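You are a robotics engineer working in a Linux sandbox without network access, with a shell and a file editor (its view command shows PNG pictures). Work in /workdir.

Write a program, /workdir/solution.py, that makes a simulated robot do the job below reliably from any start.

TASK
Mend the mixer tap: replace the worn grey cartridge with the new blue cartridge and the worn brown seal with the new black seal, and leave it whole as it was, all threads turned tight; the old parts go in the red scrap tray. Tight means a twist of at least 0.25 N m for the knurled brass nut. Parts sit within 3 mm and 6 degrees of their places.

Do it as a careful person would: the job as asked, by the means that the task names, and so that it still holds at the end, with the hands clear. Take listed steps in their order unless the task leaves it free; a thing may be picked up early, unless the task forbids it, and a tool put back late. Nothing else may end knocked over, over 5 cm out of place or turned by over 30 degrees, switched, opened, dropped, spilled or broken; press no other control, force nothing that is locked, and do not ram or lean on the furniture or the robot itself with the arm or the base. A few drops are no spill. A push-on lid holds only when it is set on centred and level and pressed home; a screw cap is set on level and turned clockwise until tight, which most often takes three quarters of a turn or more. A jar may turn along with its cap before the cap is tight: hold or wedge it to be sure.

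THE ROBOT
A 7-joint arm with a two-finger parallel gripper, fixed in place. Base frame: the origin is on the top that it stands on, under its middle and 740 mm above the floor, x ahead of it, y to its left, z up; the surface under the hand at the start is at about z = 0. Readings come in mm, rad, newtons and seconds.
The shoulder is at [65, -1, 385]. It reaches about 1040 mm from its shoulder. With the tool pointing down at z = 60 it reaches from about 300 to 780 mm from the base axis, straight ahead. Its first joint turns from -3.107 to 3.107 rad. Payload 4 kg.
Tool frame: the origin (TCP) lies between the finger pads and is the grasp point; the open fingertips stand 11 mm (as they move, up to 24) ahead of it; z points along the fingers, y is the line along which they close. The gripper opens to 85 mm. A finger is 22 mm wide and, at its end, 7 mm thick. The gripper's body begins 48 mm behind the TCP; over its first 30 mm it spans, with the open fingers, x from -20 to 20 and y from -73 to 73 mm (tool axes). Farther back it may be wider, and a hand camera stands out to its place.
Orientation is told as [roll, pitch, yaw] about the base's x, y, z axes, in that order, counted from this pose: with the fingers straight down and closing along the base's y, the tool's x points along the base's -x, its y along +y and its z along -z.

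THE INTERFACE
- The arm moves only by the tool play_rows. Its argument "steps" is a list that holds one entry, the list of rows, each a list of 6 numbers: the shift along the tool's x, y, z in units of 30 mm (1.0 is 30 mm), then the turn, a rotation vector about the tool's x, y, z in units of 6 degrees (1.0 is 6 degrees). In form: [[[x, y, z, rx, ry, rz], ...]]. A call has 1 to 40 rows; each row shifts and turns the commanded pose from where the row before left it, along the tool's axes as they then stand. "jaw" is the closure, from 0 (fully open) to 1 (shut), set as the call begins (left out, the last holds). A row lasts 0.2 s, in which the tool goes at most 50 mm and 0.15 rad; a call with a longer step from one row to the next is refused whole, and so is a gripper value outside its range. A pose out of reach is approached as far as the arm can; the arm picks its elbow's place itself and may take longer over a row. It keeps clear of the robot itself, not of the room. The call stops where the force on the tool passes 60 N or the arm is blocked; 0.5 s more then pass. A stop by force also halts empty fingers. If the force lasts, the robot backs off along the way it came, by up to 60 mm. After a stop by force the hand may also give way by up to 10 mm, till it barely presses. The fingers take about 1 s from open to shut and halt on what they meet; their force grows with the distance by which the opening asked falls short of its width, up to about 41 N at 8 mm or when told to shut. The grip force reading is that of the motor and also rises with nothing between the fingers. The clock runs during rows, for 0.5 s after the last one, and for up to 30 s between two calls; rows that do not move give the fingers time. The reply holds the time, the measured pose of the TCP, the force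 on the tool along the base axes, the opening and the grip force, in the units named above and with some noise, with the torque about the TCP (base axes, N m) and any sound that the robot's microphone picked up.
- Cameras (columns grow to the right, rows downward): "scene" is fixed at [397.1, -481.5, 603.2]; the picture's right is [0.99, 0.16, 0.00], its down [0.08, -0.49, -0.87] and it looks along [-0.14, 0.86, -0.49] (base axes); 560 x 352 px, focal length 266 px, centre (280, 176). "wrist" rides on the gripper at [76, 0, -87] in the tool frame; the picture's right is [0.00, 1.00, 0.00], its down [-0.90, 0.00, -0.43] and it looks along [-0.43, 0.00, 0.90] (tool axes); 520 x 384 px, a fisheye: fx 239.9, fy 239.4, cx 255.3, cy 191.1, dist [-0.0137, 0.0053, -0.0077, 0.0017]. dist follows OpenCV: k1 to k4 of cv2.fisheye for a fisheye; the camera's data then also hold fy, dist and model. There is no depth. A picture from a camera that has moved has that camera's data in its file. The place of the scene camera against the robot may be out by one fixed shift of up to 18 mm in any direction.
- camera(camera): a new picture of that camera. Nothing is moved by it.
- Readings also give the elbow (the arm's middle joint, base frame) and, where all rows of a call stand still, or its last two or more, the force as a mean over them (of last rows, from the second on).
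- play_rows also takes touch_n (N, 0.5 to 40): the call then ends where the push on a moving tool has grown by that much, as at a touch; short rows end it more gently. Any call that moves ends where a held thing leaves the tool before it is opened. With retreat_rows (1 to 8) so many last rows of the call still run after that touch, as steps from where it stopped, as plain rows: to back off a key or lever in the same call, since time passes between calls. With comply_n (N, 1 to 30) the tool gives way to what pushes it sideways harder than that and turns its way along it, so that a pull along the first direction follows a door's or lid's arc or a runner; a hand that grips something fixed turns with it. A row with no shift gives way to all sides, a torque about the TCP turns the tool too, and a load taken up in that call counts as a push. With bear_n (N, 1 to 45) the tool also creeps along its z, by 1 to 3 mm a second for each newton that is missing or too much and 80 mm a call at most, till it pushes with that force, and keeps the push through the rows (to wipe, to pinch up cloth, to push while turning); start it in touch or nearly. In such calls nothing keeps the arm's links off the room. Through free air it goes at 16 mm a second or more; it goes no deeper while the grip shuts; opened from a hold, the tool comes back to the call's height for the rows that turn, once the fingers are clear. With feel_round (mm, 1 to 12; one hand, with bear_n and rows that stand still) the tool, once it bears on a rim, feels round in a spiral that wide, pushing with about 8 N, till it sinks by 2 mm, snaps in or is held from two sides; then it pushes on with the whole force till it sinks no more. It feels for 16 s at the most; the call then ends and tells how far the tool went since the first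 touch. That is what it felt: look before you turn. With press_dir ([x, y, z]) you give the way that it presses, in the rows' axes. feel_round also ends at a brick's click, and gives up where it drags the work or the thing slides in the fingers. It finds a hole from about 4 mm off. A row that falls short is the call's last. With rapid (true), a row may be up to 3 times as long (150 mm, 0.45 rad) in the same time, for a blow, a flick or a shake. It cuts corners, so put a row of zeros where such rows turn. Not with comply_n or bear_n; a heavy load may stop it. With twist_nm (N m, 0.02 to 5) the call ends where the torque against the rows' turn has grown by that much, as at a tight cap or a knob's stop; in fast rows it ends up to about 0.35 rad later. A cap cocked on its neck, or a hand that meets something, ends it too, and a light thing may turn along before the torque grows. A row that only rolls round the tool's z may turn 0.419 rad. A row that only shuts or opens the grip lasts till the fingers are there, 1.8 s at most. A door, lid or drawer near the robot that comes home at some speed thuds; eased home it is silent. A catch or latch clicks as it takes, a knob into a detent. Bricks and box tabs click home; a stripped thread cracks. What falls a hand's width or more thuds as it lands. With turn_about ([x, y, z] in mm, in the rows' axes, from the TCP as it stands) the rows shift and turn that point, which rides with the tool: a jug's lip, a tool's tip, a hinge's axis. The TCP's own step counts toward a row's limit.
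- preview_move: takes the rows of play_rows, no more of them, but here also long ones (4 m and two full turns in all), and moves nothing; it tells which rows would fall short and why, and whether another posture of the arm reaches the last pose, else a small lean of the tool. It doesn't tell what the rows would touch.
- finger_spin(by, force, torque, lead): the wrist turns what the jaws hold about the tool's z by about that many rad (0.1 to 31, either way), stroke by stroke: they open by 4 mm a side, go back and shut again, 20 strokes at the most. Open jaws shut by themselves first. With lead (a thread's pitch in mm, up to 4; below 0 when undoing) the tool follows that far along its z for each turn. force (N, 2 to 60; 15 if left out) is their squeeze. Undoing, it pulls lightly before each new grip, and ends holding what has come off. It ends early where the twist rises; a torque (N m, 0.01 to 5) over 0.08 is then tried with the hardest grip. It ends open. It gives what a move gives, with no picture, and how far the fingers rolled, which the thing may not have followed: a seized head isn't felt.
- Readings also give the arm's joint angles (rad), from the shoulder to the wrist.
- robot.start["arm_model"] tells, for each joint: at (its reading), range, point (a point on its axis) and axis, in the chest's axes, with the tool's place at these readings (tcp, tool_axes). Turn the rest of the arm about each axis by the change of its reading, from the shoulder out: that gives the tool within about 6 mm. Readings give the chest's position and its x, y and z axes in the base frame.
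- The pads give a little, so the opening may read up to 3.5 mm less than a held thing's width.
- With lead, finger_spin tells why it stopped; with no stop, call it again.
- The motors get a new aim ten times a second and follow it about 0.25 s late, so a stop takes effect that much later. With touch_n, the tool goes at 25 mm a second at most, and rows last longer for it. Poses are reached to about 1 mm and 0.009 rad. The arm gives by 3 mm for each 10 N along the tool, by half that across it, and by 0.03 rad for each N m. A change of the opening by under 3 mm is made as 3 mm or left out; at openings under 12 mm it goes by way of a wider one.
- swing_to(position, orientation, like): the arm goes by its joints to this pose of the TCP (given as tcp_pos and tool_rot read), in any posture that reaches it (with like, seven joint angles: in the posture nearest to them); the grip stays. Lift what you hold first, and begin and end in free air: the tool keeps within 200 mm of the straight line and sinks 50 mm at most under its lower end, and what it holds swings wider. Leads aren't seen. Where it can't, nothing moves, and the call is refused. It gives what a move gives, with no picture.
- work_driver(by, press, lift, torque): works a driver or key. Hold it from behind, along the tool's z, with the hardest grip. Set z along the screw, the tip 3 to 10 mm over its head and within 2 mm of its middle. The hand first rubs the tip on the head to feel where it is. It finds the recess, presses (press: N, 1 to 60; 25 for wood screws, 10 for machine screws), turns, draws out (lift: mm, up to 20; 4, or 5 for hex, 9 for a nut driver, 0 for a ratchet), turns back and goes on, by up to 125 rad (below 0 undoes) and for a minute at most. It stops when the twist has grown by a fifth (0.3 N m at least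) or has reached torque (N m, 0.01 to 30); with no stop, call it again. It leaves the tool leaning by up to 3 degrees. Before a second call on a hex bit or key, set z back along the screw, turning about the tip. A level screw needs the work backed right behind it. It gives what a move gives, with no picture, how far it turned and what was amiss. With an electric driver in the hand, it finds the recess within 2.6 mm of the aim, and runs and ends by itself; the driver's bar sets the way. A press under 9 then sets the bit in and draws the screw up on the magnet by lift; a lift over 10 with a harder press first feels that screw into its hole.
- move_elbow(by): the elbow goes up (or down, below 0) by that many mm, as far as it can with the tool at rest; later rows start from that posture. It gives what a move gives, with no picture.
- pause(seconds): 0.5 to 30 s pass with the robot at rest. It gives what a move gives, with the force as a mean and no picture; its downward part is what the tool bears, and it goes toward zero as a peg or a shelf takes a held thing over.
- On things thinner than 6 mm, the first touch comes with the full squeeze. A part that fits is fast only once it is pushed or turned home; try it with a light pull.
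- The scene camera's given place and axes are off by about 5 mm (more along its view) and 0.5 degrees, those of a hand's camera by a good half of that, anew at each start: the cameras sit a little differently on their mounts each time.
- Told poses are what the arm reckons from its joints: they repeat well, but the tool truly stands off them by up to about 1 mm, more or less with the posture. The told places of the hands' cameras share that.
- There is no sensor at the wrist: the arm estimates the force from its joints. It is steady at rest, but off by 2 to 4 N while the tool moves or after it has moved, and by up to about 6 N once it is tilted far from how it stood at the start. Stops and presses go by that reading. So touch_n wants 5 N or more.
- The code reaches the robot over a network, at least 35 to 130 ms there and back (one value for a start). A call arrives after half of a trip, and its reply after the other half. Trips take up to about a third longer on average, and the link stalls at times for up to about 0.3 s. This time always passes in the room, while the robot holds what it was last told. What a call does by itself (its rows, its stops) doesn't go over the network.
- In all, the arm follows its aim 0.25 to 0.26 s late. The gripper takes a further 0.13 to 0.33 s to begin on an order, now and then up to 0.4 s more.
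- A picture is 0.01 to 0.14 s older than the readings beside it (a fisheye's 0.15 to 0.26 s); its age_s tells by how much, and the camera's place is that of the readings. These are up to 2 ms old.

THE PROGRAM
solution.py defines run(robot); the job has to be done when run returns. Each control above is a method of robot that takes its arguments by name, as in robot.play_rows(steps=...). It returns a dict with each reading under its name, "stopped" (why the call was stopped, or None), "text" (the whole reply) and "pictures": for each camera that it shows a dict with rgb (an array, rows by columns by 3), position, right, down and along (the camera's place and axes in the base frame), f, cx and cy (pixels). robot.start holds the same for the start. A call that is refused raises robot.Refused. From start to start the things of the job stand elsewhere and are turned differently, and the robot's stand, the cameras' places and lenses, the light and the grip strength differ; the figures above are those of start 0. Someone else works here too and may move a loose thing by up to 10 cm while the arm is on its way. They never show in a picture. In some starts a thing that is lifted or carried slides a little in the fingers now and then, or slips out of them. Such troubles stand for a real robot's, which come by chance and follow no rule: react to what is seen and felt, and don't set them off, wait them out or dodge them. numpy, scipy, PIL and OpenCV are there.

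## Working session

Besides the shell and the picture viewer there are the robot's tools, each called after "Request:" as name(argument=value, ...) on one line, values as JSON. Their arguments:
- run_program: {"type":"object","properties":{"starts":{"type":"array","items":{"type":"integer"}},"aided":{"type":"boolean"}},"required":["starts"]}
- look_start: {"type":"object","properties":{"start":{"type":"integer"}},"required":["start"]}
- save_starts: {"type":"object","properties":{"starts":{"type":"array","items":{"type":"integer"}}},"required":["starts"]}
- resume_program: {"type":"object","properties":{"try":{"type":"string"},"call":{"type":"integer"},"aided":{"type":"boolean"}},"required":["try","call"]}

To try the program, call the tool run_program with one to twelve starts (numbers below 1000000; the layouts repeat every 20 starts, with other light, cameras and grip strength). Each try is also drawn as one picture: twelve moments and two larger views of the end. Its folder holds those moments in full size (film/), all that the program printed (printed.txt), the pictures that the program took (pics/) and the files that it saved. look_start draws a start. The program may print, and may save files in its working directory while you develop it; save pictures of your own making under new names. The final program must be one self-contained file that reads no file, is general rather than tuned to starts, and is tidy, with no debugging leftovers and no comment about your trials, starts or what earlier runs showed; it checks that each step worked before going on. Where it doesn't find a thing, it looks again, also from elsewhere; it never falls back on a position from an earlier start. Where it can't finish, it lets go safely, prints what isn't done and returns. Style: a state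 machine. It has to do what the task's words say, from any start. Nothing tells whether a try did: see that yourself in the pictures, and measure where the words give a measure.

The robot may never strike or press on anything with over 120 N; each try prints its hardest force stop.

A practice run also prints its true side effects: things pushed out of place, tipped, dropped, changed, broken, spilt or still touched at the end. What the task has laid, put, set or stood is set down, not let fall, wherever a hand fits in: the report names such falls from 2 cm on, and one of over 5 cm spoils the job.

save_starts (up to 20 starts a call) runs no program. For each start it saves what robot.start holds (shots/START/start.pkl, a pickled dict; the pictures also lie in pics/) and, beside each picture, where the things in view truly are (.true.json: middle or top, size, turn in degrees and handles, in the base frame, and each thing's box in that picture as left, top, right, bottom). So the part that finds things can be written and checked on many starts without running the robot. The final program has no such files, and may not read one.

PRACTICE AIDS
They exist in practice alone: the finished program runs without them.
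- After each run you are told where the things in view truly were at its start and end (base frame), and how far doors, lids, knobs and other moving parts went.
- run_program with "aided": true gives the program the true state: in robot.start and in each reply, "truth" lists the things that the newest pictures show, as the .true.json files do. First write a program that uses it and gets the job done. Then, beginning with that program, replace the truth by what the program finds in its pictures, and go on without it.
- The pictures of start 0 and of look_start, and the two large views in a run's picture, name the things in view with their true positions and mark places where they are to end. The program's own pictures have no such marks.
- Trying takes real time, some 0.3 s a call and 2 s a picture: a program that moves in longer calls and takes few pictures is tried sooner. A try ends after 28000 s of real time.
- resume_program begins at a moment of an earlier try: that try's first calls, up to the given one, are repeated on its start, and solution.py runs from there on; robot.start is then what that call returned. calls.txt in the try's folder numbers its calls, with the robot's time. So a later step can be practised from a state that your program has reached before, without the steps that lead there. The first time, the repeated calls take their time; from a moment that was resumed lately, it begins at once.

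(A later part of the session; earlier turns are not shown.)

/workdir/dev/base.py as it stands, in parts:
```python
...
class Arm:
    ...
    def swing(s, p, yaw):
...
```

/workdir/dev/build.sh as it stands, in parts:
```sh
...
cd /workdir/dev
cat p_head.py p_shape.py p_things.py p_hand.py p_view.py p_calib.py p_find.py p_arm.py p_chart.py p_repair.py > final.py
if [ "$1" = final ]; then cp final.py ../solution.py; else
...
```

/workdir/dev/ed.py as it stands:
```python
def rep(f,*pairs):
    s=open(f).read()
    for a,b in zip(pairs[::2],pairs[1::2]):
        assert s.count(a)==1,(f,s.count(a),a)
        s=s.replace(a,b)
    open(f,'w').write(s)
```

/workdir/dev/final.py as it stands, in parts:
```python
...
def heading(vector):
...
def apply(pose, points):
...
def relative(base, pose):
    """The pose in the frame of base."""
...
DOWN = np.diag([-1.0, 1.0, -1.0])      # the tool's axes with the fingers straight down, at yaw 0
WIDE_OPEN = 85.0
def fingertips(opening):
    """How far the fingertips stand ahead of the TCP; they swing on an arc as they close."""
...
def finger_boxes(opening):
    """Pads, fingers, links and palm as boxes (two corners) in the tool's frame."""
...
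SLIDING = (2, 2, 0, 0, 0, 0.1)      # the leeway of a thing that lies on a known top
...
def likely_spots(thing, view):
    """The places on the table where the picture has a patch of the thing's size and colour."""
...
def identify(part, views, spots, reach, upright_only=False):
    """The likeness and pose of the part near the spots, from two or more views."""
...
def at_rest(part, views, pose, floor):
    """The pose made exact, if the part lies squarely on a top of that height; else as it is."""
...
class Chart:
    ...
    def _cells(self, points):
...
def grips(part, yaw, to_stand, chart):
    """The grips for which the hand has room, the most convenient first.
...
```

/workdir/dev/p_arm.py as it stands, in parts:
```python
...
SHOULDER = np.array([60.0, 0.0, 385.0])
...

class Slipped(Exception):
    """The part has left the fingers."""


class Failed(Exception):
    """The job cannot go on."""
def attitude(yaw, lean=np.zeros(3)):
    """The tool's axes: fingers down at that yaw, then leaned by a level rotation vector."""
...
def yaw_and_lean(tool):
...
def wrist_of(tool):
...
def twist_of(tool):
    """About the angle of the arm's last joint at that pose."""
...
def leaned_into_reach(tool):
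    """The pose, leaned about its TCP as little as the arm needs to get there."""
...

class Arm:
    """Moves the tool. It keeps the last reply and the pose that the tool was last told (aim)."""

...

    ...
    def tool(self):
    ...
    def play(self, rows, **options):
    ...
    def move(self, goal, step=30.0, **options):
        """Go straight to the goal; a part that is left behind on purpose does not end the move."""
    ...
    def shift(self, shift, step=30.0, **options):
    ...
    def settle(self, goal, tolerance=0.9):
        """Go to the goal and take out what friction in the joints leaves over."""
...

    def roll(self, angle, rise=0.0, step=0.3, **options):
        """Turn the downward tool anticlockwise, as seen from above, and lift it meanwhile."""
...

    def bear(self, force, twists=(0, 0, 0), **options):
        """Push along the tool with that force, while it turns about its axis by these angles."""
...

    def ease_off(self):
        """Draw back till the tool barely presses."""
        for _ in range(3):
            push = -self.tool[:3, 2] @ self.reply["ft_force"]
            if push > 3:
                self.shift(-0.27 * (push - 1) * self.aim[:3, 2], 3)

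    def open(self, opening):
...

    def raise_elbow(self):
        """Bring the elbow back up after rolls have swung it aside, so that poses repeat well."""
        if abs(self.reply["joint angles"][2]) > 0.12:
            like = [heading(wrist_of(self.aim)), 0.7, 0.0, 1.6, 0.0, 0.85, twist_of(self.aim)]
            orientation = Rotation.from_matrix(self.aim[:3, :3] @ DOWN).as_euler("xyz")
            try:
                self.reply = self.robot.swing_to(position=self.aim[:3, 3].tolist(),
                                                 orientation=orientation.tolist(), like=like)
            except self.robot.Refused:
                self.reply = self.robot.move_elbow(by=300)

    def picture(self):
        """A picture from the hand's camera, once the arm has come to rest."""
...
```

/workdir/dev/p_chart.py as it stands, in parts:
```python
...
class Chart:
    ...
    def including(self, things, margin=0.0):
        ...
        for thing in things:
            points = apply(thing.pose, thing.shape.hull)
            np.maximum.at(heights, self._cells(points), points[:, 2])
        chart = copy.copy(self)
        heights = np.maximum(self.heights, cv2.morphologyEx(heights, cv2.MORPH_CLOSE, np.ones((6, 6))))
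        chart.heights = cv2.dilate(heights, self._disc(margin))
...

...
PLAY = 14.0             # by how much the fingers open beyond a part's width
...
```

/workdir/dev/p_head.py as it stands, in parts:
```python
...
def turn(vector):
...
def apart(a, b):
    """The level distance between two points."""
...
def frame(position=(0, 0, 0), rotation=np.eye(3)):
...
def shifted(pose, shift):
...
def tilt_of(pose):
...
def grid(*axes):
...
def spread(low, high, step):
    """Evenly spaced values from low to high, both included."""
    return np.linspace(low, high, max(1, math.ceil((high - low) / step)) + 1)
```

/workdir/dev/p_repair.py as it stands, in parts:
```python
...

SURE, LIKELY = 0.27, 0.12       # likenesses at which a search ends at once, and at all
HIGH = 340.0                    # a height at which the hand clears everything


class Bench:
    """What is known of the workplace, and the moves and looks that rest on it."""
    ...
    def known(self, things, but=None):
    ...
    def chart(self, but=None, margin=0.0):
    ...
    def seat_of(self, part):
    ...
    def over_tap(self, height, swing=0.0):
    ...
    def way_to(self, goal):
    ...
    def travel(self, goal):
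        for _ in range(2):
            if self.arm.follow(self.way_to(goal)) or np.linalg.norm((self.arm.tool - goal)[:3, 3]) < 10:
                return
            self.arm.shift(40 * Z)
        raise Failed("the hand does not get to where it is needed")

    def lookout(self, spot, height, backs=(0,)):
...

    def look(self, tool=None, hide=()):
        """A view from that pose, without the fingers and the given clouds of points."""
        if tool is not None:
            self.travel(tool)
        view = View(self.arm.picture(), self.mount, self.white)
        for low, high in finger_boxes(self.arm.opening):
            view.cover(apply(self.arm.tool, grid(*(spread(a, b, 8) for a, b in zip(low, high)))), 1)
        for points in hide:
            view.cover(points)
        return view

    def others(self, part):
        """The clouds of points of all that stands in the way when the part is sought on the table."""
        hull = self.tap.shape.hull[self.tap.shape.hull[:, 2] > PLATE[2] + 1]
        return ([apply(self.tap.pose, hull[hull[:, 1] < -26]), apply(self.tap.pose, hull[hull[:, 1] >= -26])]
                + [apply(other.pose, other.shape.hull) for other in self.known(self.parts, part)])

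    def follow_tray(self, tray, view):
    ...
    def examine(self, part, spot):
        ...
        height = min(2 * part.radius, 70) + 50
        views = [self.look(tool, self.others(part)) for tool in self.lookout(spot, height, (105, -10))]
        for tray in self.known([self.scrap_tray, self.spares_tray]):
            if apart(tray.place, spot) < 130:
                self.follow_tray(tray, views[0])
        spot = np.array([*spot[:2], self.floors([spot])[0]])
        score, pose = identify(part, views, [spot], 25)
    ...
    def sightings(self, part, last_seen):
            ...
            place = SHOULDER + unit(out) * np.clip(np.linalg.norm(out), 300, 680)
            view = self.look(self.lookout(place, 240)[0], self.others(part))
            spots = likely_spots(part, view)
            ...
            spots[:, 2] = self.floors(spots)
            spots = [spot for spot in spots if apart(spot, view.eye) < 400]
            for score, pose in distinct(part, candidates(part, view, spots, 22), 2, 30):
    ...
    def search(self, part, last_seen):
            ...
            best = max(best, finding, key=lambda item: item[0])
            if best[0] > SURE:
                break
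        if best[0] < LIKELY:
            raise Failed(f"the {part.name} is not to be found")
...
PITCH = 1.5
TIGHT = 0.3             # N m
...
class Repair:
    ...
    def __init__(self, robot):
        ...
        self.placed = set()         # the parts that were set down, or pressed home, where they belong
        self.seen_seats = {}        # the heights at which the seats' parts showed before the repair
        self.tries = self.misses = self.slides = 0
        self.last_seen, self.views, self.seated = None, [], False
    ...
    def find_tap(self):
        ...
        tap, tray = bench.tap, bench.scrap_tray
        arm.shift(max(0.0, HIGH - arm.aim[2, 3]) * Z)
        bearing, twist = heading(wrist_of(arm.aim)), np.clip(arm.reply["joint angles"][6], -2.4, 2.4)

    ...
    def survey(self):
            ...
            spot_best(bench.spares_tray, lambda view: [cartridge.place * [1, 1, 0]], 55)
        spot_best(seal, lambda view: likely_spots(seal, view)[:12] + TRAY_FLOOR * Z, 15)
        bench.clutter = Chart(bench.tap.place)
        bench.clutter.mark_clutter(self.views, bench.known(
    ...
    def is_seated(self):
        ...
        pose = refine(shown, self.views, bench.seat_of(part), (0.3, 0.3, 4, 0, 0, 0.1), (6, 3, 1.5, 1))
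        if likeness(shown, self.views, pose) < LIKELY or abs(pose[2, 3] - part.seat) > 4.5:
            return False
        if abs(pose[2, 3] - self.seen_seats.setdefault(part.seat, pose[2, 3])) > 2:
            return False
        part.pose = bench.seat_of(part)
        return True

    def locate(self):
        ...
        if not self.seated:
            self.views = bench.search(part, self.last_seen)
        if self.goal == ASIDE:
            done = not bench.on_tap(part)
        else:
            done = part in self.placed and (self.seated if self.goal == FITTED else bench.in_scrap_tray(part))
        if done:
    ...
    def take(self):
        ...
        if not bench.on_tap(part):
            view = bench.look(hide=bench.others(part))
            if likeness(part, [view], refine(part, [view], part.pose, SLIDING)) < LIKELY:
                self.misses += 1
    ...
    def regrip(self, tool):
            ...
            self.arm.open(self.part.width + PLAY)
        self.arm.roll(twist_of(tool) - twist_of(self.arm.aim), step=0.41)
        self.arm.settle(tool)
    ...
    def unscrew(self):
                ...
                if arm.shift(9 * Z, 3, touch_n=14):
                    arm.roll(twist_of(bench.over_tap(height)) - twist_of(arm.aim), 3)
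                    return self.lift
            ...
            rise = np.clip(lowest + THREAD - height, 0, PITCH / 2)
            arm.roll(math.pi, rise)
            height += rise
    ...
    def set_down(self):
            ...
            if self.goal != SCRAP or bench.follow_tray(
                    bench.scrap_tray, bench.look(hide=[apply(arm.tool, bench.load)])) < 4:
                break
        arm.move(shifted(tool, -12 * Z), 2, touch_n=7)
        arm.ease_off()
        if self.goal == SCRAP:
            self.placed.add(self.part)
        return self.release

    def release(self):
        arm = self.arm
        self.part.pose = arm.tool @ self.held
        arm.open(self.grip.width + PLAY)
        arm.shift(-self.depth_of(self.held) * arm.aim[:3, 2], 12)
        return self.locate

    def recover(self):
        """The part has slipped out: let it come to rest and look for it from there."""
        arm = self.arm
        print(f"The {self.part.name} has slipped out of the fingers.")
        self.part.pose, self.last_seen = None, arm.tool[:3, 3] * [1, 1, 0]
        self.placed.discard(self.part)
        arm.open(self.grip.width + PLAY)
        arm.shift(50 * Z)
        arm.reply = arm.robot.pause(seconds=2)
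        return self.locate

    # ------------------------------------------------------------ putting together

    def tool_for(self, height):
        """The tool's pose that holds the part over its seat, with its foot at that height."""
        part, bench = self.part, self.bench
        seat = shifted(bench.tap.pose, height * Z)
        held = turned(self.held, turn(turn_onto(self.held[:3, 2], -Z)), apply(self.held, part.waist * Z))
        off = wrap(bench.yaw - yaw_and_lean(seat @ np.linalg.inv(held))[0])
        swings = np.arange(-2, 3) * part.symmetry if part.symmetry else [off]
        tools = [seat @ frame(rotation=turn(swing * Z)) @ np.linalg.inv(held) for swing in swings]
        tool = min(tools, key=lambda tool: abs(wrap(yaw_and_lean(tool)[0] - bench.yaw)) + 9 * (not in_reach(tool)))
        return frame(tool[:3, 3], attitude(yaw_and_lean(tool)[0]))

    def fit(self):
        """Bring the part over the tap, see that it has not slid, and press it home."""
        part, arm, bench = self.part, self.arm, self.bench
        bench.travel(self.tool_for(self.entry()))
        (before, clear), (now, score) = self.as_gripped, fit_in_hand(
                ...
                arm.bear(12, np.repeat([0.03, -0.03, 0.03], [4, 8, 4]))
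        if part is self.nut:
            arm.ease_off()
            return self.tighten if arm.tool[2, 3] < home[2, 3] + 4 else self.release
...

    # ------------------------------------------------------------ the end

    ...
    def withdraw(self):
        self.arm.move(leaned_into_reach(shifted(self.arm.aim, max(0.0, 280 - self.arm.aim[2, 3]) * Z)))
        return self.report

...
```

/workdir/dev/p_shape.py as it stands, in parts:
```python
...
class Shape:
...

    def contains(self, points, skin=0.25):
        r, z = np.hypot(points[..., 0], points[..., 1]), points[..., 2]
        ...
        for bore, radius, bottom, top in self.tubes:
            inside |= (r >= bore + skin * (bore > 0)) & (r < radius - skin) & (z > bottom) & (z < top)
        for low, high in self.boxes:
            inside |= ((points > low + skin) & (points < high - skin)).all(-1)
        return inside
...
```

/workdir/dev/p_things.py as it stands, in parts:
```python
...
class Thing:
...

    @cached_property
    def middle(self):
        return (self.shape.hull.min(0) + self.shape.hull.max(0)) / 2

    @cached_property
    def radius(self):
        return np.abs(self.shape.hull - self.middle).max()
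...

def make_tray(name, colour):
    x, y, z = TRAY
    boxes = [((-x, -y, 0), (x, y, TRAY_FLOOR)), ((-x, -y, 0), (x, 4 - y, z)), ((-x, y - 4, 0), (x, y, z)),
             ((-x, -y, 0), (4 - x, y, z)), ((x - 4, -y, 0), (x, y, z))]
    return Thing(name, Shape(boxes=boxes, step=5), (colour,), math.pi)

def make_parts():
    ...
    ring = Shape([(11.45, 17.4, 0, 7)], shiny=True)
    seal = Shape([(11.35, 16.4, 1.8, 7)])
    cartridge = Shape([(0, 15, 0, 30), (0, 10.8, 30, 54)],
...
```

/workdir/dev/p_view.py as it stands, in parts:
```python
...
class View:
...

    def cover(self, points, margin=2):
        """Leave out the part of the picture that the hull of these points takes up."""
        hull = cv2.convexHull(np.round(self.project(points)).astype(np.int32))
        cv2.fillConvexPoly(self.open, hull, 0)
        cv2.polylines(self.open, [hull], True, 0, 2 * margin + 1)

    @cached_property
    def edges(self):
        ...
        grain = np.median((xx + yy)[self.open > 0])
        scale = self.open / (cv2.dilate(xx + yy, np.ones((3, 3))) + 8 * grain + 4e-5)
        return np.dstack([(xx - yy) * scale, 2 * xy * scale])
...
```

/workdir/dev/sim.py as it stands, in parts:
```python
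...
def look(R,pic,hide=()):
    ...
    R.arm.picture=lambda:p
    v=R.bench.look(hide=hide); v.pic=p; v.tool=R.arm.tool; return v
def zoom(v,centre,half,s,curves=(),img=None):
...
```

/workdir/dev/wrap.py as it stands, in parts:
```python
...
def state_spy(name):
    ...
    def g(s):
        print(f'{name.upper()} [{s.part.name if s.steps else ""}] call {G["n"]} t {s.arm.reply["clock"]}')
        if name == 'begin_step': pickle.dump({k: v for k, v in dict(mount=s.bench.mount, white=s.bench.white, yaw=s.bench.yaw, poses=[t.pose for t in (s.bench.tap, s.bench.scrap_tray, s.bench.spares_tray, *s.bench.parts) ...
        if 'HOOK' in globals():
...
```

```bash
cd /workdir/runs; grep -B8 '^Stopped' 022_start9/log.txt | cut -c1-250; grep -h 'out of reach' 022_*/log.txt | cut -c1-200 | head; grep -B3 -A3 preview 022_start4/log.txt | cut -c1-160; cd ../dev; cat > u4.py <<'EOF'
from sim import *
R=job('022_start9',9,267); b=R.bench
print(b.tap.pose[:3,3], apply(np.linalg.inv(b.tap.pose),[0,0,0]))
EOF
python u4.py; python - <<'EOF'
import pickle
s=pickle.load(open('/workdir/shots/0/start.pkl','rb'))
for j in s['arm_model']['joints'] if 'joints' in s['arm_model'] else s['arm_model'].items(): print(j)
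EOF
```

```text
  examine(worn cartridge) -> (0.08 <[-249. -106.   76.] tilt 180 yaw -48>) p267 1.1s
    .268 play_ 14  t 449.1 [ 197.  -157.7  240. ] L0.3 F [-0.2, 1.3, -1.7] Tz -0.02 w 85.1 q [ 0.   1.5 -1.8] 
    .269 play_ 1  t 449.9 [ 196.7 -157.4  240.1] L0.2 F [-0.3, 1.1, -1.0] Tz 0.0 w 85.1 q [ 0.   1.5 -1.8] 
    T [-2.1 -0.9 90. ] tilt 3 yaw 43.0 [53.0, 127.0]
    .271 play_ 40  t 461.2 [-359.9  -23.9  240.5] L0.3 F [-0.3, 1.6, -0.9] Tz -0.06 w 85.1 q [-1.3  0.9  1.2] out of reach, approached as far as the arm can: row 36 (row 36: the ar
    .272 play_ 2  t 462.2 [-359.4  -24.2  280.7] L0.3 F [-1.5, 0.7, -0.5] Tz -0.02 w 85.1 q [-1.4  1.   1.3] 
    .273 play_ 5  t 463.0 [-359.8  -24.   280.7] L0.3 F [-1.1, 0.7, -0.2] Tz -0.01 w 85.1 q [-1.4  1.   1.3] out of reach, approached as far as the arm can: row 1 (row 1: the arm 
    .274 play_ 2  t 466.0 [-359.5  -24.   320.4] L0.3 F [-1.0, 0.1, -1.3] Tz -0.06 w 85.1 q [-2.   1.7  0.7] 
Stopped: the hand does not get to where it is needed.
    .294 play_ 33  t 463.3 [-363.4 -261.6  219.1] L17.0 F [-0.7, -0.1, -1.0] Tz 0.24 w 85.1 q [-0.1  0.7 -2.9] out of reach, approached as far as the arm can: row 19 (row 19: the ar
    .296 play_ 10  t 465.2 [-363.5 -261.7  258.7] L16.9 F [-0.5, -1.5, -3.2] Tz -0.07 w 85.1 q [-0.1  0.9 -2.9] out of reach, approached as far as the arm can: row 1 (row 1: the arm 
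    .271 play_ 40  t 461.2 [-359.9  -23.9  240.5] L0.3 F [-0.3, 1.6, -0.9] Tz -0.06 w 85.1 q [-1.3  0.9  1.2] out of reach, approached as far as the arm can: row 36 (row 36: the ar
    .273 play_ 5  t 463.0 [-359.8  -24.   280.7] L0.3 F [-1.1, 0.7, -0.2] Tz -0.01 w 85.1 q [-1.4  1.   1.3] out of reach, approached as far as the arm can: row 1 (row 1: the arm 
    .262 play_ 1 {'jaw': 1.0} t 400.4 [-259.7  -68.8   29.9] L17.4 F [-2.6, -1.9, 6.5] Tz -0.02 w 16.0 q [ 0.3  0.6 -0.2] 
LIFT [new seal] call 262 t 400.4
SET_DOWN [new seal] call 262 t 400.4
      preview None
Traceback (most recent call last):
  File "solution.py", line 1666, in run
    try: G['job'].run()
--
    or arm.can_follow(arm.line(arm.aim, tool, 200, 0.3))), None)
       ~~~~~~~~~~~~~~^^^^^^^^^^^^^^^^^^^^^^^^^^^^^^^^^^^
  File "solution.py", line 811, in can_follow
    return not self.robot.preview_move(steps=steps)["would fall short"]
               ~~~~~~~~~~~~~~~~~~~~~~~~~~~~~~~~~~~~^^^^^^^^^^^^^^^^^^^^
KeyError: 'would fall short'

[204.89 539.08   0.  ] [-513.79 -261.93    0.  ]
('at', [1.46049, 0.37717, -0.09809, 1.49889, 0.03752, 1.26641, 1.57882])
('range', [[-3.05433, 3.05433], [-2.19911, 2.19911], [-3.05433, 3.05433], [0.03491, 2.53073], [-3.05433, 3.05433], [-2.04204, 2.04204], [-3.05433, 3.05433]])
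('point', [[60.0, 0.0, -128.3], [65.3, -0.6, 0.0], [80.2, 75.7, 195.6], [82.4, 152.9, 391.4], [77.5, 351.9, 329.4], [78.1, 453.0, 297.8], [77.9, 453.1, 130.3]])
('axis', [[0.0, 0.0, 1.0], [-0.9939, 0.1101, 0.0], [-0.0405, -0.3661, -0.9297], [-0.9992, 0.019, 0.0361], [-0.0073, -0.9543, 0.2987], [-1.0, 0.0078, 0.0002], [0.0002, -0.001, 1.0]])
('slides', [False, False, False, False, False, False, False])
('tcp', [77.9, 453.3, -11.7])
('tool_axes', [[-1.0, -0.0003, 0.0002], [-0.0003, 1.0, 0.001], [-0.0002, 0.001, -1.0]])
```

```bash
cd /workdir/dev; cat > u4.py <<'EOF'
from sim import *
import re
R=job('022_start4',7,248); b=R.bench; part=R.part
print(relative(b.tap.pose,part.pose)[:3,3], heading(part.place-SHOULDER), b.yaw)
for g in islice(grips(part,b.yaw,True,b.chart(part)),6):
    y,l=yaw_and_lean(g.tool); print(y,np.linalg.norm(l),twist_of(g.tool),np.linalg.norm(wrist_of(g.tool)),relative(g.tool,part.pose)[:3,3], next(R.plan_set_down(relative(g.tool,part.pose),g,part.place),None) is not None)
EOF
python u4.py; grep -A12 'TAKE .new seal' ../runs/022_start4/log.txt | cut -c1-170
```

```text
[-264.18  -67.07    2.2 ] 0.6373021871149211 -0.7236076674394725
-2.0326046064352195 0.049999999999999996 0.4821563845687775 721.5320246069127 [-0.2   0.   26.44] True
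-2.294403994234369 0.05 0.21469357916822984 720.08517367128 [-0.2  -0.   26.19] True
-1.5090058308369207 0.11 1.0380348083077138 717.1947636188773 [-0.44  0.   26.53] True
-2.5562033820335186 0.05 -0.05311145025847619 719.7135346960681 [-0.2   0.   26.39] True
1.1089880471545734 0.05 -2.6594362690210156 721.5320246069127 [ 0.2  -0.   26.44] True
-2.8180027698326677 0.049999999999999996 -0.3208175431566289 720.5923788305989 [-0.2  -0.   25.72] True
TAKE [new seal] call 255 t 389.1
  choose_grip() -> Grip<[-259.1  -69.4   26.3] tilt 163 yaw 150> w33 up[0. 0. 1.] p255 0.1s
    .256 play_ 1 {'jaw': 0.45} t 391.4 [-271.2  -73.9   83. ] L3.4 F [-1.2, -2.1, -0.3] Tz 0.1 w 47.1 q [0.1 1.3 1. ] 
    .257 play_ 10  t 394.1 [-249.3  -75.2   65.4] L17.2 F [-0.9, -1.1, -1.7] Tz 0.11 w 47.1 q [ 0.4  0.7 -0.1] 
    .258 swing   t 395.6 [-249.1  -75.1   64.6] L17.1 F [-1.9, -1.4, -2.4] Tz 0.06 w 47.1 q [ 0.3  0.6 -0.2] 
    .259 play_ 1  t 396.4 [-249.1  -75.3   64.2] L17.1 F [-1.9, -1.3, -2.4] Tz 0.07 w 47.1 q [ 0.3  0.6 -0.2] 
    T [-265.   -65.8    8. ] tilt 0 yaw -137.0 [4.0, 12.0]
   L[take] new seal 0.59 <[-264.4  -66.3    2.2] tilt 0 yaw 131>
    .261 play_ 8 {'touch_n': 12} t 398.8 [-259.4  -69.1   27.2] L17.2 F [-3.4, -1.0, 3.4] Tz -0.01 w 47.1 q [ 0.3  0.6 -0.2] 
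    .262 play_ 1 {'jaw': 1.0} t 400.4 [-259.7  -68.8   29.9] L17.4 F [-2.6, -1.9, 6.5] Tz -0.02 w 16.0 q [ 0.3  0.6 -0.2] 
LIFT [new seal] call 262 t 400.4
SET_DOWN [new seal] call 262 t 400.4
      preview None
```

```bash
cd /workdir/dev; cat > u4.py <<'EOF'
from sim import *
import re
R=job('022_start4',7,248); b=R.bench; part=R.part
V=[look(R,k,b.others(part)) for k in (252,255)]
b.follow_tray(b.spares_tray,V[0]); s,p=identify(part,V,[part.place*[1,1,0]+4*Z],25); part.pose=at_rest(part,V,p,4)
print(part.pose)
for g in islice(grips(part,b.yaw,True,b.chart(part)),6):
    y,l=yaw_and_lean(g.tool); print(y,np.linalg.norm(l),twist_of(g.tool),np.linalg.norm(wrist_of(g.tool)),relative(g.tool,part.pose)[:3,3])
c=b.chart(part); i,j=c._cells(part.place); print(c.heights[i-10:i+10,j-15:j+15].astype(int))
EOF
python u4.py
```

```text
[[  1.     0.    -0.   651.29]
 [ -0.     1.     0.   436.85]
 [  0.     0.     1.     2.2 ]
 [  0.     0.     0.     1.  ]]
-2.8180027698326677 0.30000000000000004 -0.3594755895746773 646.0025657365132 [-1.18 -0.   24.86]
-2.0326046064352195 0.05 0.4831657877881863 721.9802224630811 [-0.2  -0.   26.44]
-2.294403994234369 0.05 0.21570260960605303 720.5752255844097 [-0.2  -0.   25.79]
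-2.5562033820335186 0.05 -0.052092251761494346 720.1532340475444 [-0.2   0.   26.39]
1.1089880471545734 0.04999999999999999 -2.658426865801607 721.9802224630811 [ 0.2  -0.   26.44]
-2.8180027698326677 0.049999999999999996 -0.3198061273207209 720.9747253373141 [-0.2  -0.   26.19]
[[0 0 0 0 0 0 0 0 0 0 0 0 0 0 0 0 0 0 0 0 0 0 0 4 0 0 0 0 0 0]
 [0 0 0 0 0 0 0 0 0 0 0 0 0 0 0 0 0 0 0 0 0 0 0 0 0 0 0 0 0 0]
 [0 0 0 0 0 0 0 0 0 0 0 0 0 0 0 0 0 0 0 0 0 0 0 0 0 0 0 0 0 0]
 [0 0 0 0 0 4 0 0 0 0 0 0 4 0 0 0 0 0 0 4 0 0 0 0 0 0 4 0 0 0]
 [0 0 0 0 0 0 0 0 0 0 0 0 0 0 0 0 0 0 0 0 0 0 0 0 0 0 0 0 0 0]
 [0 0 0 0 0 0 0 0 0 0 0 0 0 0 0 0 0 0 0 0 0 0 0 0 0 0 0 0 0 0]
 [0 0 4 0 0 0 0 0 0 4 0 0 0 0 0 0 4 0 0 0 0 0 0 0 0 0 0 0 0 0]
 [0 0 0 0 0 0 0 0 0 0 0 0 0 0 0 0 0 0 0 0 0 0 0 4 0 0 0 0 0 0]
 [0 0 0 0 0 0 0 0 0 0 0 0 0 0 0 0 0 0 0 0 0 0 0 0 0 0 0 0 0 0]
 [0 0 0 0 0 0 0 0 0 0 0 0 0 0 0 0 0 0 0 0 0 0 0 0 0 0 0 0 0 0]
 [0 0 0 0 0 4 0 0 0 0 0 0 4 0 0 0 0 0 0 4 0 0 0 0 0 0 4 0 0 0]
 [0 0 0 0 0 0 0 0 0 0 0 0 4 0 0 0 0 0 0 0 0 0 0 0 0 0 0 0 0 0]
 [0 0 0 0 0 0 0 0 0 0 0 0 4 0 0 0 0 0 0 0 0 0 0 0 0 0 0 0 0 0]
 [0 0 4 0 0 0 0 0 0 4 4 4 4 4 4 4 0 0 0 0 0 0 0 0 0 0 0 0 0 0]
 [0 0 0 0 0 0 0 0 0 0 0 0 4 0 0 0 0 0 0 0 0 0 4 0 0 0 0 0 0 4]
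 [0 0 0 0 0 0 0 0 0 0 0 0 4 0 0 0 0 0 0 0 0 0 0 0 0 0 0 0 0 0]
 [0 0 0 0 0 0 0 0 0 0 0 0 4 0 0 0 0 0 0 0 0 0 0 0 0 0 0 0 0 0]
 [0 0 0 0 0 4 0 0 0 0 0 0 4 0 0 0 0 0 0 4 0 0 0 0 0 0 4 0 0 0]
 [0 0 0 0 0 4 0 0 0 0 0 0 0 0 0 0 0 0 0 0 0 0 0 0 0 0 0 0 0 0]
 [0 0 0 0 0 4 0 0 0 0 0 0 0 0 0 0 0 0 0 0 0 0 0 0 0 0 0 0 0 0]]
```

```bash
cd /workdir/dev; python - <<'EOF'
from ed import rep
rep('p_shape.py','''    def contains(self''','''    @cached_property
    def skin(self):
        """Points all over it, close together."""
        return Shape(self.tubes, self.boxes, step=0.8).hull

    def contains(self''','points, skin=0.25)','points, depth=0.25)','(r >= bore + skin * (bore > 0)) & (r < radius - skin)','(r >= bore + depth * (bore > 0)) & (r < radius - depth)',
'(points > low + skin) & (points < high - skin)','(points > low + depth) & (points < high - depth)')
rep('p_things.py','seal = Shape([(11.35, 16.4, 1.8, 7)])','seal = Shape([(11.35, 16.4, 0, 7)], rims=list(product((11.35, 16.4), (1.8, 7))))',
'''def make_tray(name, colour):
    x, y, z = TRAY
    boxes = [((-x, -y, 0), (x, y, TRAY_FLOOR)), ((-x, -y, 0), (x, 4 - y, z)), ((-x, y - 4, 0), (x, y, z)),
             ((-x, -y, 0), (4 - x, y, z)), ((x - 4, -y, 0), (x, y, z))]
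''','''def walls(corner, width=4):
    """The four boxes that make the border of a top with that corner."""
    x, y, z = corner
    return [((-x, -y, 0), (x, width - y, z)), ((-x, y - width, 0), (x, y, z)),
            ((-x, -y, 0), (width - x, y, z)), ((x - width, -y, 0), (x, y, z))]


def make_tray(name, colour):
    boxes = [(TRAY * [-1, -1, 0], (*TRAY[:2], TRAY_FLOOR)), *walls(TRAY)]
''')
rep('p_head.py','''    return np.linspace(low, high, max(1, math.ceil((high - low) / step)) + 1)
''','''    return np.linspace(low, high, max(1, math.ceil((high - low) / step)) + 1)


def clouds(pose, boxes):
    """For each of the boxes (two corners, in the pose's frame), points all through it."""
    return [apply(pose, grid(*(spread(a, b, 10) for a, b in zip(*box)))) for box in boxes]
''')
rep('p_chart.py','''apply(thing.pose, thing.shape.hull)
            np.max''','''apply(thing.pose, thing.shape.skin)
            np.max''','np.ones((6, 6))','np.ones((3, 3))')
rep('p_view.py','''    def cover(self, points, margin=2):
        """Leave out the part of the picture that the hull of these points takes up."""
        hull = cv2.convexHull(np.round(self.project(points)).astype(np.int32))
        cv2.fillConvexPoly(self.open, hull, 0)
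        cv2.polylines(self.open, [hull], True, 0, 2 * margin + 1)
''','''    def without(self, clouds_of_points):
        """The view without those parts of the picture that the clouds take up."""
        view = copy.copy(self)
        view.open = self.open.copy()
        for derived in ("edges", "soft_edges", "colours"):
            vars(view).pop(derived, None)
        for points in clouds_of_points:
            hull = cv2.convexHull(np.round(self.project(points)).astype(np.int32))
            cv2.fillConvexPoly(view.open, hull, 0)
            cv2.polylines(view.open, [hull], True, 0, 3)
        return view
''')
rep('p_arm.py','["would fall short"]','.get("would fall short")',
'''    def raise_elbow(self):
        """Bring the elbow back up after rolls have swung it aside, so that poses repeat well."""
        if abs(self.reply["joint angles"][2]) > 0.12:
            like = [heading(wrist_of(self.aim)), 0.7, 0.0, 1.6, 0.0, 0.85, twist_of(self.aim)]
            orientation = Rotation.from_matrix(self.aim[:3, :3] @ DOWN).as_euler("xyz")
            try:
                self.reply = self.robot.swing_to(position=self.aim[:3, 3].tolist(),
                                                 orientation=orientation.tolist(), like=like)
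            except self.robot.Refused:
                self.reply = self.robot.move_elbow(by=300)
''','''    def swing(self, goal):
        """Go to the goal by the joints, ending with the elbow up, if the arm can."""
        like = [heading(wrist_of(goal)), 0.7, 0.0, 1.6, 0.0, 0.85, twist_of(goal)]
        orientation = Rotation.from_matrix(goal[:3, :3] @ DOWN).as_euler("xyz")
        try:
            self.reply = self.robot.swing_to(position=goal[:3, 3].tolist(),
                                             orientation=orientation.tolist(), like=like)
        except self.robot.Refused:
            return False
        self.aim = self.tool if self.stopped else goal
        return True

    def raise_elbow(self, aside=0.12):
        """Bring the elbow back up after rolls have swung it aside, so that poses repeat well."""
        if abs(self.reply["joint angles"][2]) > aside and not self.swing(self.aim):
            self.reply = self.robot.move_elbow(by=300)
''',
'''        for _ in range(3):
            push = -self.tool[:3, 2] @ self.reply["ft_force"]
            if push > 3:
                self.shift(-0.27 * (push - 1) * self.aim[:3, 2], 3)
''','''        for _ in range(3):
            push = -self.tool[:3, 2] @ self.reply["ft_force"]
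            if push > 4:
                self.shift(-0.4 * push * self.aim[:3, 2], 4)
''')
rep('p_repair.py','''        for _ in range(2):
            if self.arm.follow(self.way_to(goal)) or np.linalg.norm((self.arm.tool - goal)[:3, 3]) < 10:
                return
            self.arm.shift(40 * Z)
        raise Failed("the hand does not get to where it is needed")
''','''        """Go to the goal; where the arm gets stuck on the way, go on high up, by the joints."""
        arm = self.arm
        if not arm.holding and arm.aim[2, 3] > 200:
            arm.raise_elbow(0.6)
        for _ in range(2):
            if arm.follow(self.way_to(goal)) or np.linalg.norm((arm.tool - goal)[:3, 3]) < 10:
                return
            arm.move(raised(arm.aim))
            arm.swing(raised(goal))
        raise Failed("the hand does not get to where it is needed")
''',
'''    def look(self, tool=None, hide=()):
        """A view from that pose, without the fingers and the given clouds of points."""
        if tool is not None:
            self.travel(tool)
        view = View(self.arm.picture(), self.mount, self.white)
        for low, high in finger_boxes(self.arm.opening):
            view.cover(apply(self.arm.tool, grid(*(spread(a, b, 8) for a, b in zip(low, high)))), 1)
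        for points in hide:
            view.cover(points)
        return view
''','''    def look(self, tool=None):
        """A view from that pose, or from where the hand is, without the fingers."""
        if tool is not None:
            self.travel(tool)
        view = View(self.arm.picture(), self.mount, self.white)
        return view.without(clouds(self.arm.tool, finger_boxes(self.arm.opening)))
''',
'''        """The clouds of points of all that stands in the way when the part is sought on the table."""
        hull = self.tap.shape.hull[self.tap.shape.hull[:, 2] > PLATE[2] + 1]
        return ([apply(self.tap.pose, hull[hull[:, 1] < -26]), apply(self.tap.pose, hull[hull[:, 1] >= -26])]
                + [apply(other.pose, other.shape.hull) for other in self.known(self.parts, part)])
''','''        """The clouds of points of all that could be taken for the part when it is on the table."""
        hull = self.tap.shape.hull[self.tap.shape.hull[:, 2] > PLATE[2] + 1]
        screws = [(middle - 4, middle + 4) for middle in grid([-SCREW[0], SCREW[0]], [-SCREW[1], SCREW[1]], [6])]
        found = [apply(self.tap.pose, hull[hull[:, 1] < -26]), apply(self.tap.pose, hull[hull[:, 1] >= -26])]
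        found += clouds(self.tap.pose, walls(PLATE, 1) + screws)
        for tray in self.known([self.scrap_tray, self.spares_tray]):
            found += clouds(tray.pose, walls(TRAY))
        return found + [apply(other.pose, other.shape.hull) for other in self.known(self.parts, part)]
''',
'''        views = [self.look(tool, self.others(part)) for tool in self.lookout(spot, height, (105, -10))]
        for tray in self.known([self.scrap_tray, self.spares_tray]):
            if apart(tray.place, spot) < 130:
                self.follow_tray(tray, views[0])
''','''        views = [self.look(tool) for tool in self.lookout(spot, height, (105, -10))]
        for tray in self.known([self.scrap_tray, self.spares_tray]):
            if apart(tray.place, spot) < 130:
                self.follow_tray(tray, views[0])
        views = [view.without(self.others(part)) for view in views]
''',
'''self.look(self.lookout(place, 240)[0], self.others(part))''','''self.look(self.lookout(place, 240)[0]).without(self.others(part))''',
'''if apart(spot, view.eye) < 400]''','''if apart(spot, view.eye) < 400 and 150 < apart(spot, SHOULDER) < 900]''',
'''            if best[0] > SURE:
                break
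''','''            if best[0] > SURE or (best[0] > LIKELY and was_known
                                  and apart(apply(best[1], part.middle), part.place) < 6):
                break
''',
'''        self.seen_seats = {}        # the heights at which the seats' parts showed before the repair
''','',
'''        spot_best(seal, lambda view: likely_spots(seal, view)[:12] + TRAY_FLOOR * Z, 15)
''','''        if bench.spares_tray.pose is not None:
            spot_best(seal, lambda view: apply(bench.spares_tray.pose, grid([-35, 35], [0], [TRAY_FLOOR])), 35)
''',
'''        if likeness(shown, self.views, pose) < LIKELY or abs(pose[2, 3] - part.seat) > 4.5:
            return False
        if abs(pose[2, 3] - self.seen_seats.setdefault(part.seat, pose[2, 3])) > 2:
            return False
        part.pose = bench.seat_of(part)
        return True
''','''        return likeness(shown, self.views, pose) > FAINT and abs(pose[2, 3] - part.seat) < 4.5
''',
'''            self.views = bench.search(part, self.last_seen)
''','''            self.views = bench.search(part, self.last_seen)
            self.seated = np.linalg.norm((part.pose - bench.seat_of(part))[:3, 3]) < 3 and tilt_of(part.pose) < 0.12
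        if self.seated:
            part.pose = bench.seat_of(part)
''',
'view = bench.look(hide=bench.others(part))','view = bench.look().without(bench.others(part))',
'''part.pose, SLIDING)) < LIKELY:''','''part.pose, SLIDING)) < FAINT:''',
'bench.look(hide=[apply(arm.tool, bench.load)])','bench.look().without([apply(arm.tool, bench.load)])',
'''SURE, LIKELY = 0.27, 0.12       # likenesses at which a search ends at once, and at all
HIGH = 340.0                    # a height at which the hand clears everything
''','''SURE = 0.27     # a likeness at which a search ends at once
LIKELY = 0.12   # the least at which a thing counts as found
FAINT = 0.08    # the least at which a thing counts as being where it was
''',
'''        arm.shift(max(0.0, HIGH - arm.aim[2, 3]) * Z)
''','''        arm.move(raised(arm.aim))
''',
'''        self.arm.move(leaned_into_reach(shifted(self.arm.aim, max(0.0, 280 - self.arm.aim[2, 3]) * Z)))
''','''        self.arm.move(raised(self.arm.aim))
''')
rep('p_arm.py','''class Arm:''','''def raised(tool):
    """The pose over that one at which the hand clears everything."""
    yaw, _ = yaw_and_lean(tool)
    return leaned_into_reach(frame([*tool[:2, 3], max(tool[2, 3], HIGH)], attitude(yaw)))


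class Arm:''','''

class Slipped''','''HIGH = 340.0                # a height at which the hand clears everything


class Slipped''')
s=open('p_repair.py').read()
a=s.index('        if part is self.nut:\n            arm.ease_off()'); b=s.index('    # ------------------------------------------------------------ the end')
s=s[:a]+'''        arm.ease_off()
        if arm.tool[2, 3] > home[2, 3] + 6:
            arm.move(self.tool_for(self.entry()), 5)
            return self.set_down
        return self.tighten if part is self.nut else self.press

    def tighten(self):
        """Screw the nut down by half turns, then turn it slowly till it bears the twist asked for.

        The twist is the drop in the torque as the fingers open, which leaves out the joints' friction.
        """
        arm, bench = self.arm, self.bench
        _, high = self.stroke_ends()
        lowest = self.part.seat + self.held[2, 3]
        height, resists = lowest + THREAD, False
        for _ in range(20):
            self.regrip(bench.over_tap(height, high))
            if resists:
                arm.roll(-np.linspace(0.012, 0.002, 36), twist_nm=0.9)
                loaded = arm.reply["ft_torque"][2]
                arm.open(self.part.width + PLAY)
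                twist = arm.reply["ft_torque"][2] - loaded
                if twist > TIGHT:
                    print(f"The nut bears a twist of {twist:.2f} N m.")
                    return self.press
                resists = twist > TIGHT / 2
            else:
                sink = min(PITCH / 2, height - lowest)
                arm.roll(even_steps(-math.pi, 0.3), -sink - 0.5, twist_nm=0.4)
                height -= sink
                resists = bool(arm.stopped) or height < lowest + 0.1
        return self.release

    def press(self):
        """Press the part home with the fingertips, which also feel whether it is at its height."""
        part, arm, bench = self.part, self.arm, self.bench
        opening = 0 if part.symmetry else 25
        home = part.seat + part.shape.height + fingertips(opening)
        part.pose = bench.seat_of(part)
        arm.open(part.width + PLAY)
        arm.aim = arm.tool
        arm.move(bench.over_tap(max(home + 8, STEM_TOP + 20)), 12)
        arm.open(opening)
        arm.settle(arm.aim)
        arm.move(bench.over_tap(home - 6), 3, touch_n=10)
        for force in (PUSH, 1.5 * PUSH):
            arm.bear(force, [0] * 8)
            if arm.tool[2, 3] < home + 0.8:
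                break
        if -3.5 < arm.tool[2, 3] - home < 1.8:
            self.placed.add(part)
        arm.ease_off()
        arm.shift(1.5 * Z)
        arm.open(WIDE_OPEN)
        arm.aim = arm.tool
        arm.move(bench.over_tap(170), 12)
        return self.locate

'''+s[b:]
open('p_repair.py','w').write(s)
rep('p_repair.py','self.arm.roll(twist_of(tool) - twist_of(self.arm.aim), step=0.41)','self.arm.roll(even_steps(twist_of(tool) - twist_of(self.arm.aim), 0.41))',
'arm.roll(twist_of(bench.over_tap(height)) - twist_of(arm.aim), 3)','arm.roll(even_steps(twist_of(bench.over_tap(height)) - twist_of(arm.aim), 0.3), 3)',
'arm.roll(math.pi, rise)','arm.roll(even_steps(math.pi, 0.3), rise)')
s=open('p_arm.py').read()
a=s.index('    def roll('); b=s.index('    def bear(')
s=s[:a]+'''    def roll(self, angles, rise=0.0, **options):
        """Turn the downward tool anticlockwise, as seen from above, and lift it meanwhile."""
        self.play([[0, 0, -rise / 30 / len(angles), 0, 0, -angle / math.radians(6)] for angle in angles], **options)
        self.aim = self.tool if self.stopped else self.aim @ frame(-rise * Z, turn(-sum(angles) * Z))

'''+s[b:]
open('p_arm.py','w').write(s)
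rep('p_head.py','''def clouds(''','''def even_steps(total, step):
    return np.diff(spread(0, abs(total), step)) * np.sign(total)


def clouds(''')
rep('wrap.py',', seats=s.seen_seats','')
rep('sim.py','v=R.bench.look(hide=hide)','v=R.bench.look().without(hide)')
EOF
cat > hook_drop.py <<'EOF'

import random
_follow = Arm.follow
def follow(self, poses, **o):
    rng = G.setdefault('rng', random.Random(int(abs(self.robot.start['tcp_pos'][0]) * 1000 + self.robot.start['pictures']['wrist']['rgb'].sum())))
    J = G['job']
    if self.holding and sys._getframe(1).f_code.co_name == 'travel' and J.tries == 1 and G.get('dropped') != len(J.steps) and rng.random() < PDROP:
        G['dropped'] = len(J.steps)
        k = rng.randrange(1, max(2, len(poses) - 2)); _follow(self, poses[:k], **o)
        print('FORCED DROP'); _follow(self, poses[k:k + 3], jaw=max(0, 1 - (self.opening + 24) / 85)); self.holding = False; self.aim = self.tool
        raise Slipped
    return _follow(self, poses, **o)
Arm.follow = follow
PDROP = 0.0
EOF
./build.sh
```

```text
1724 ../solution.py
```

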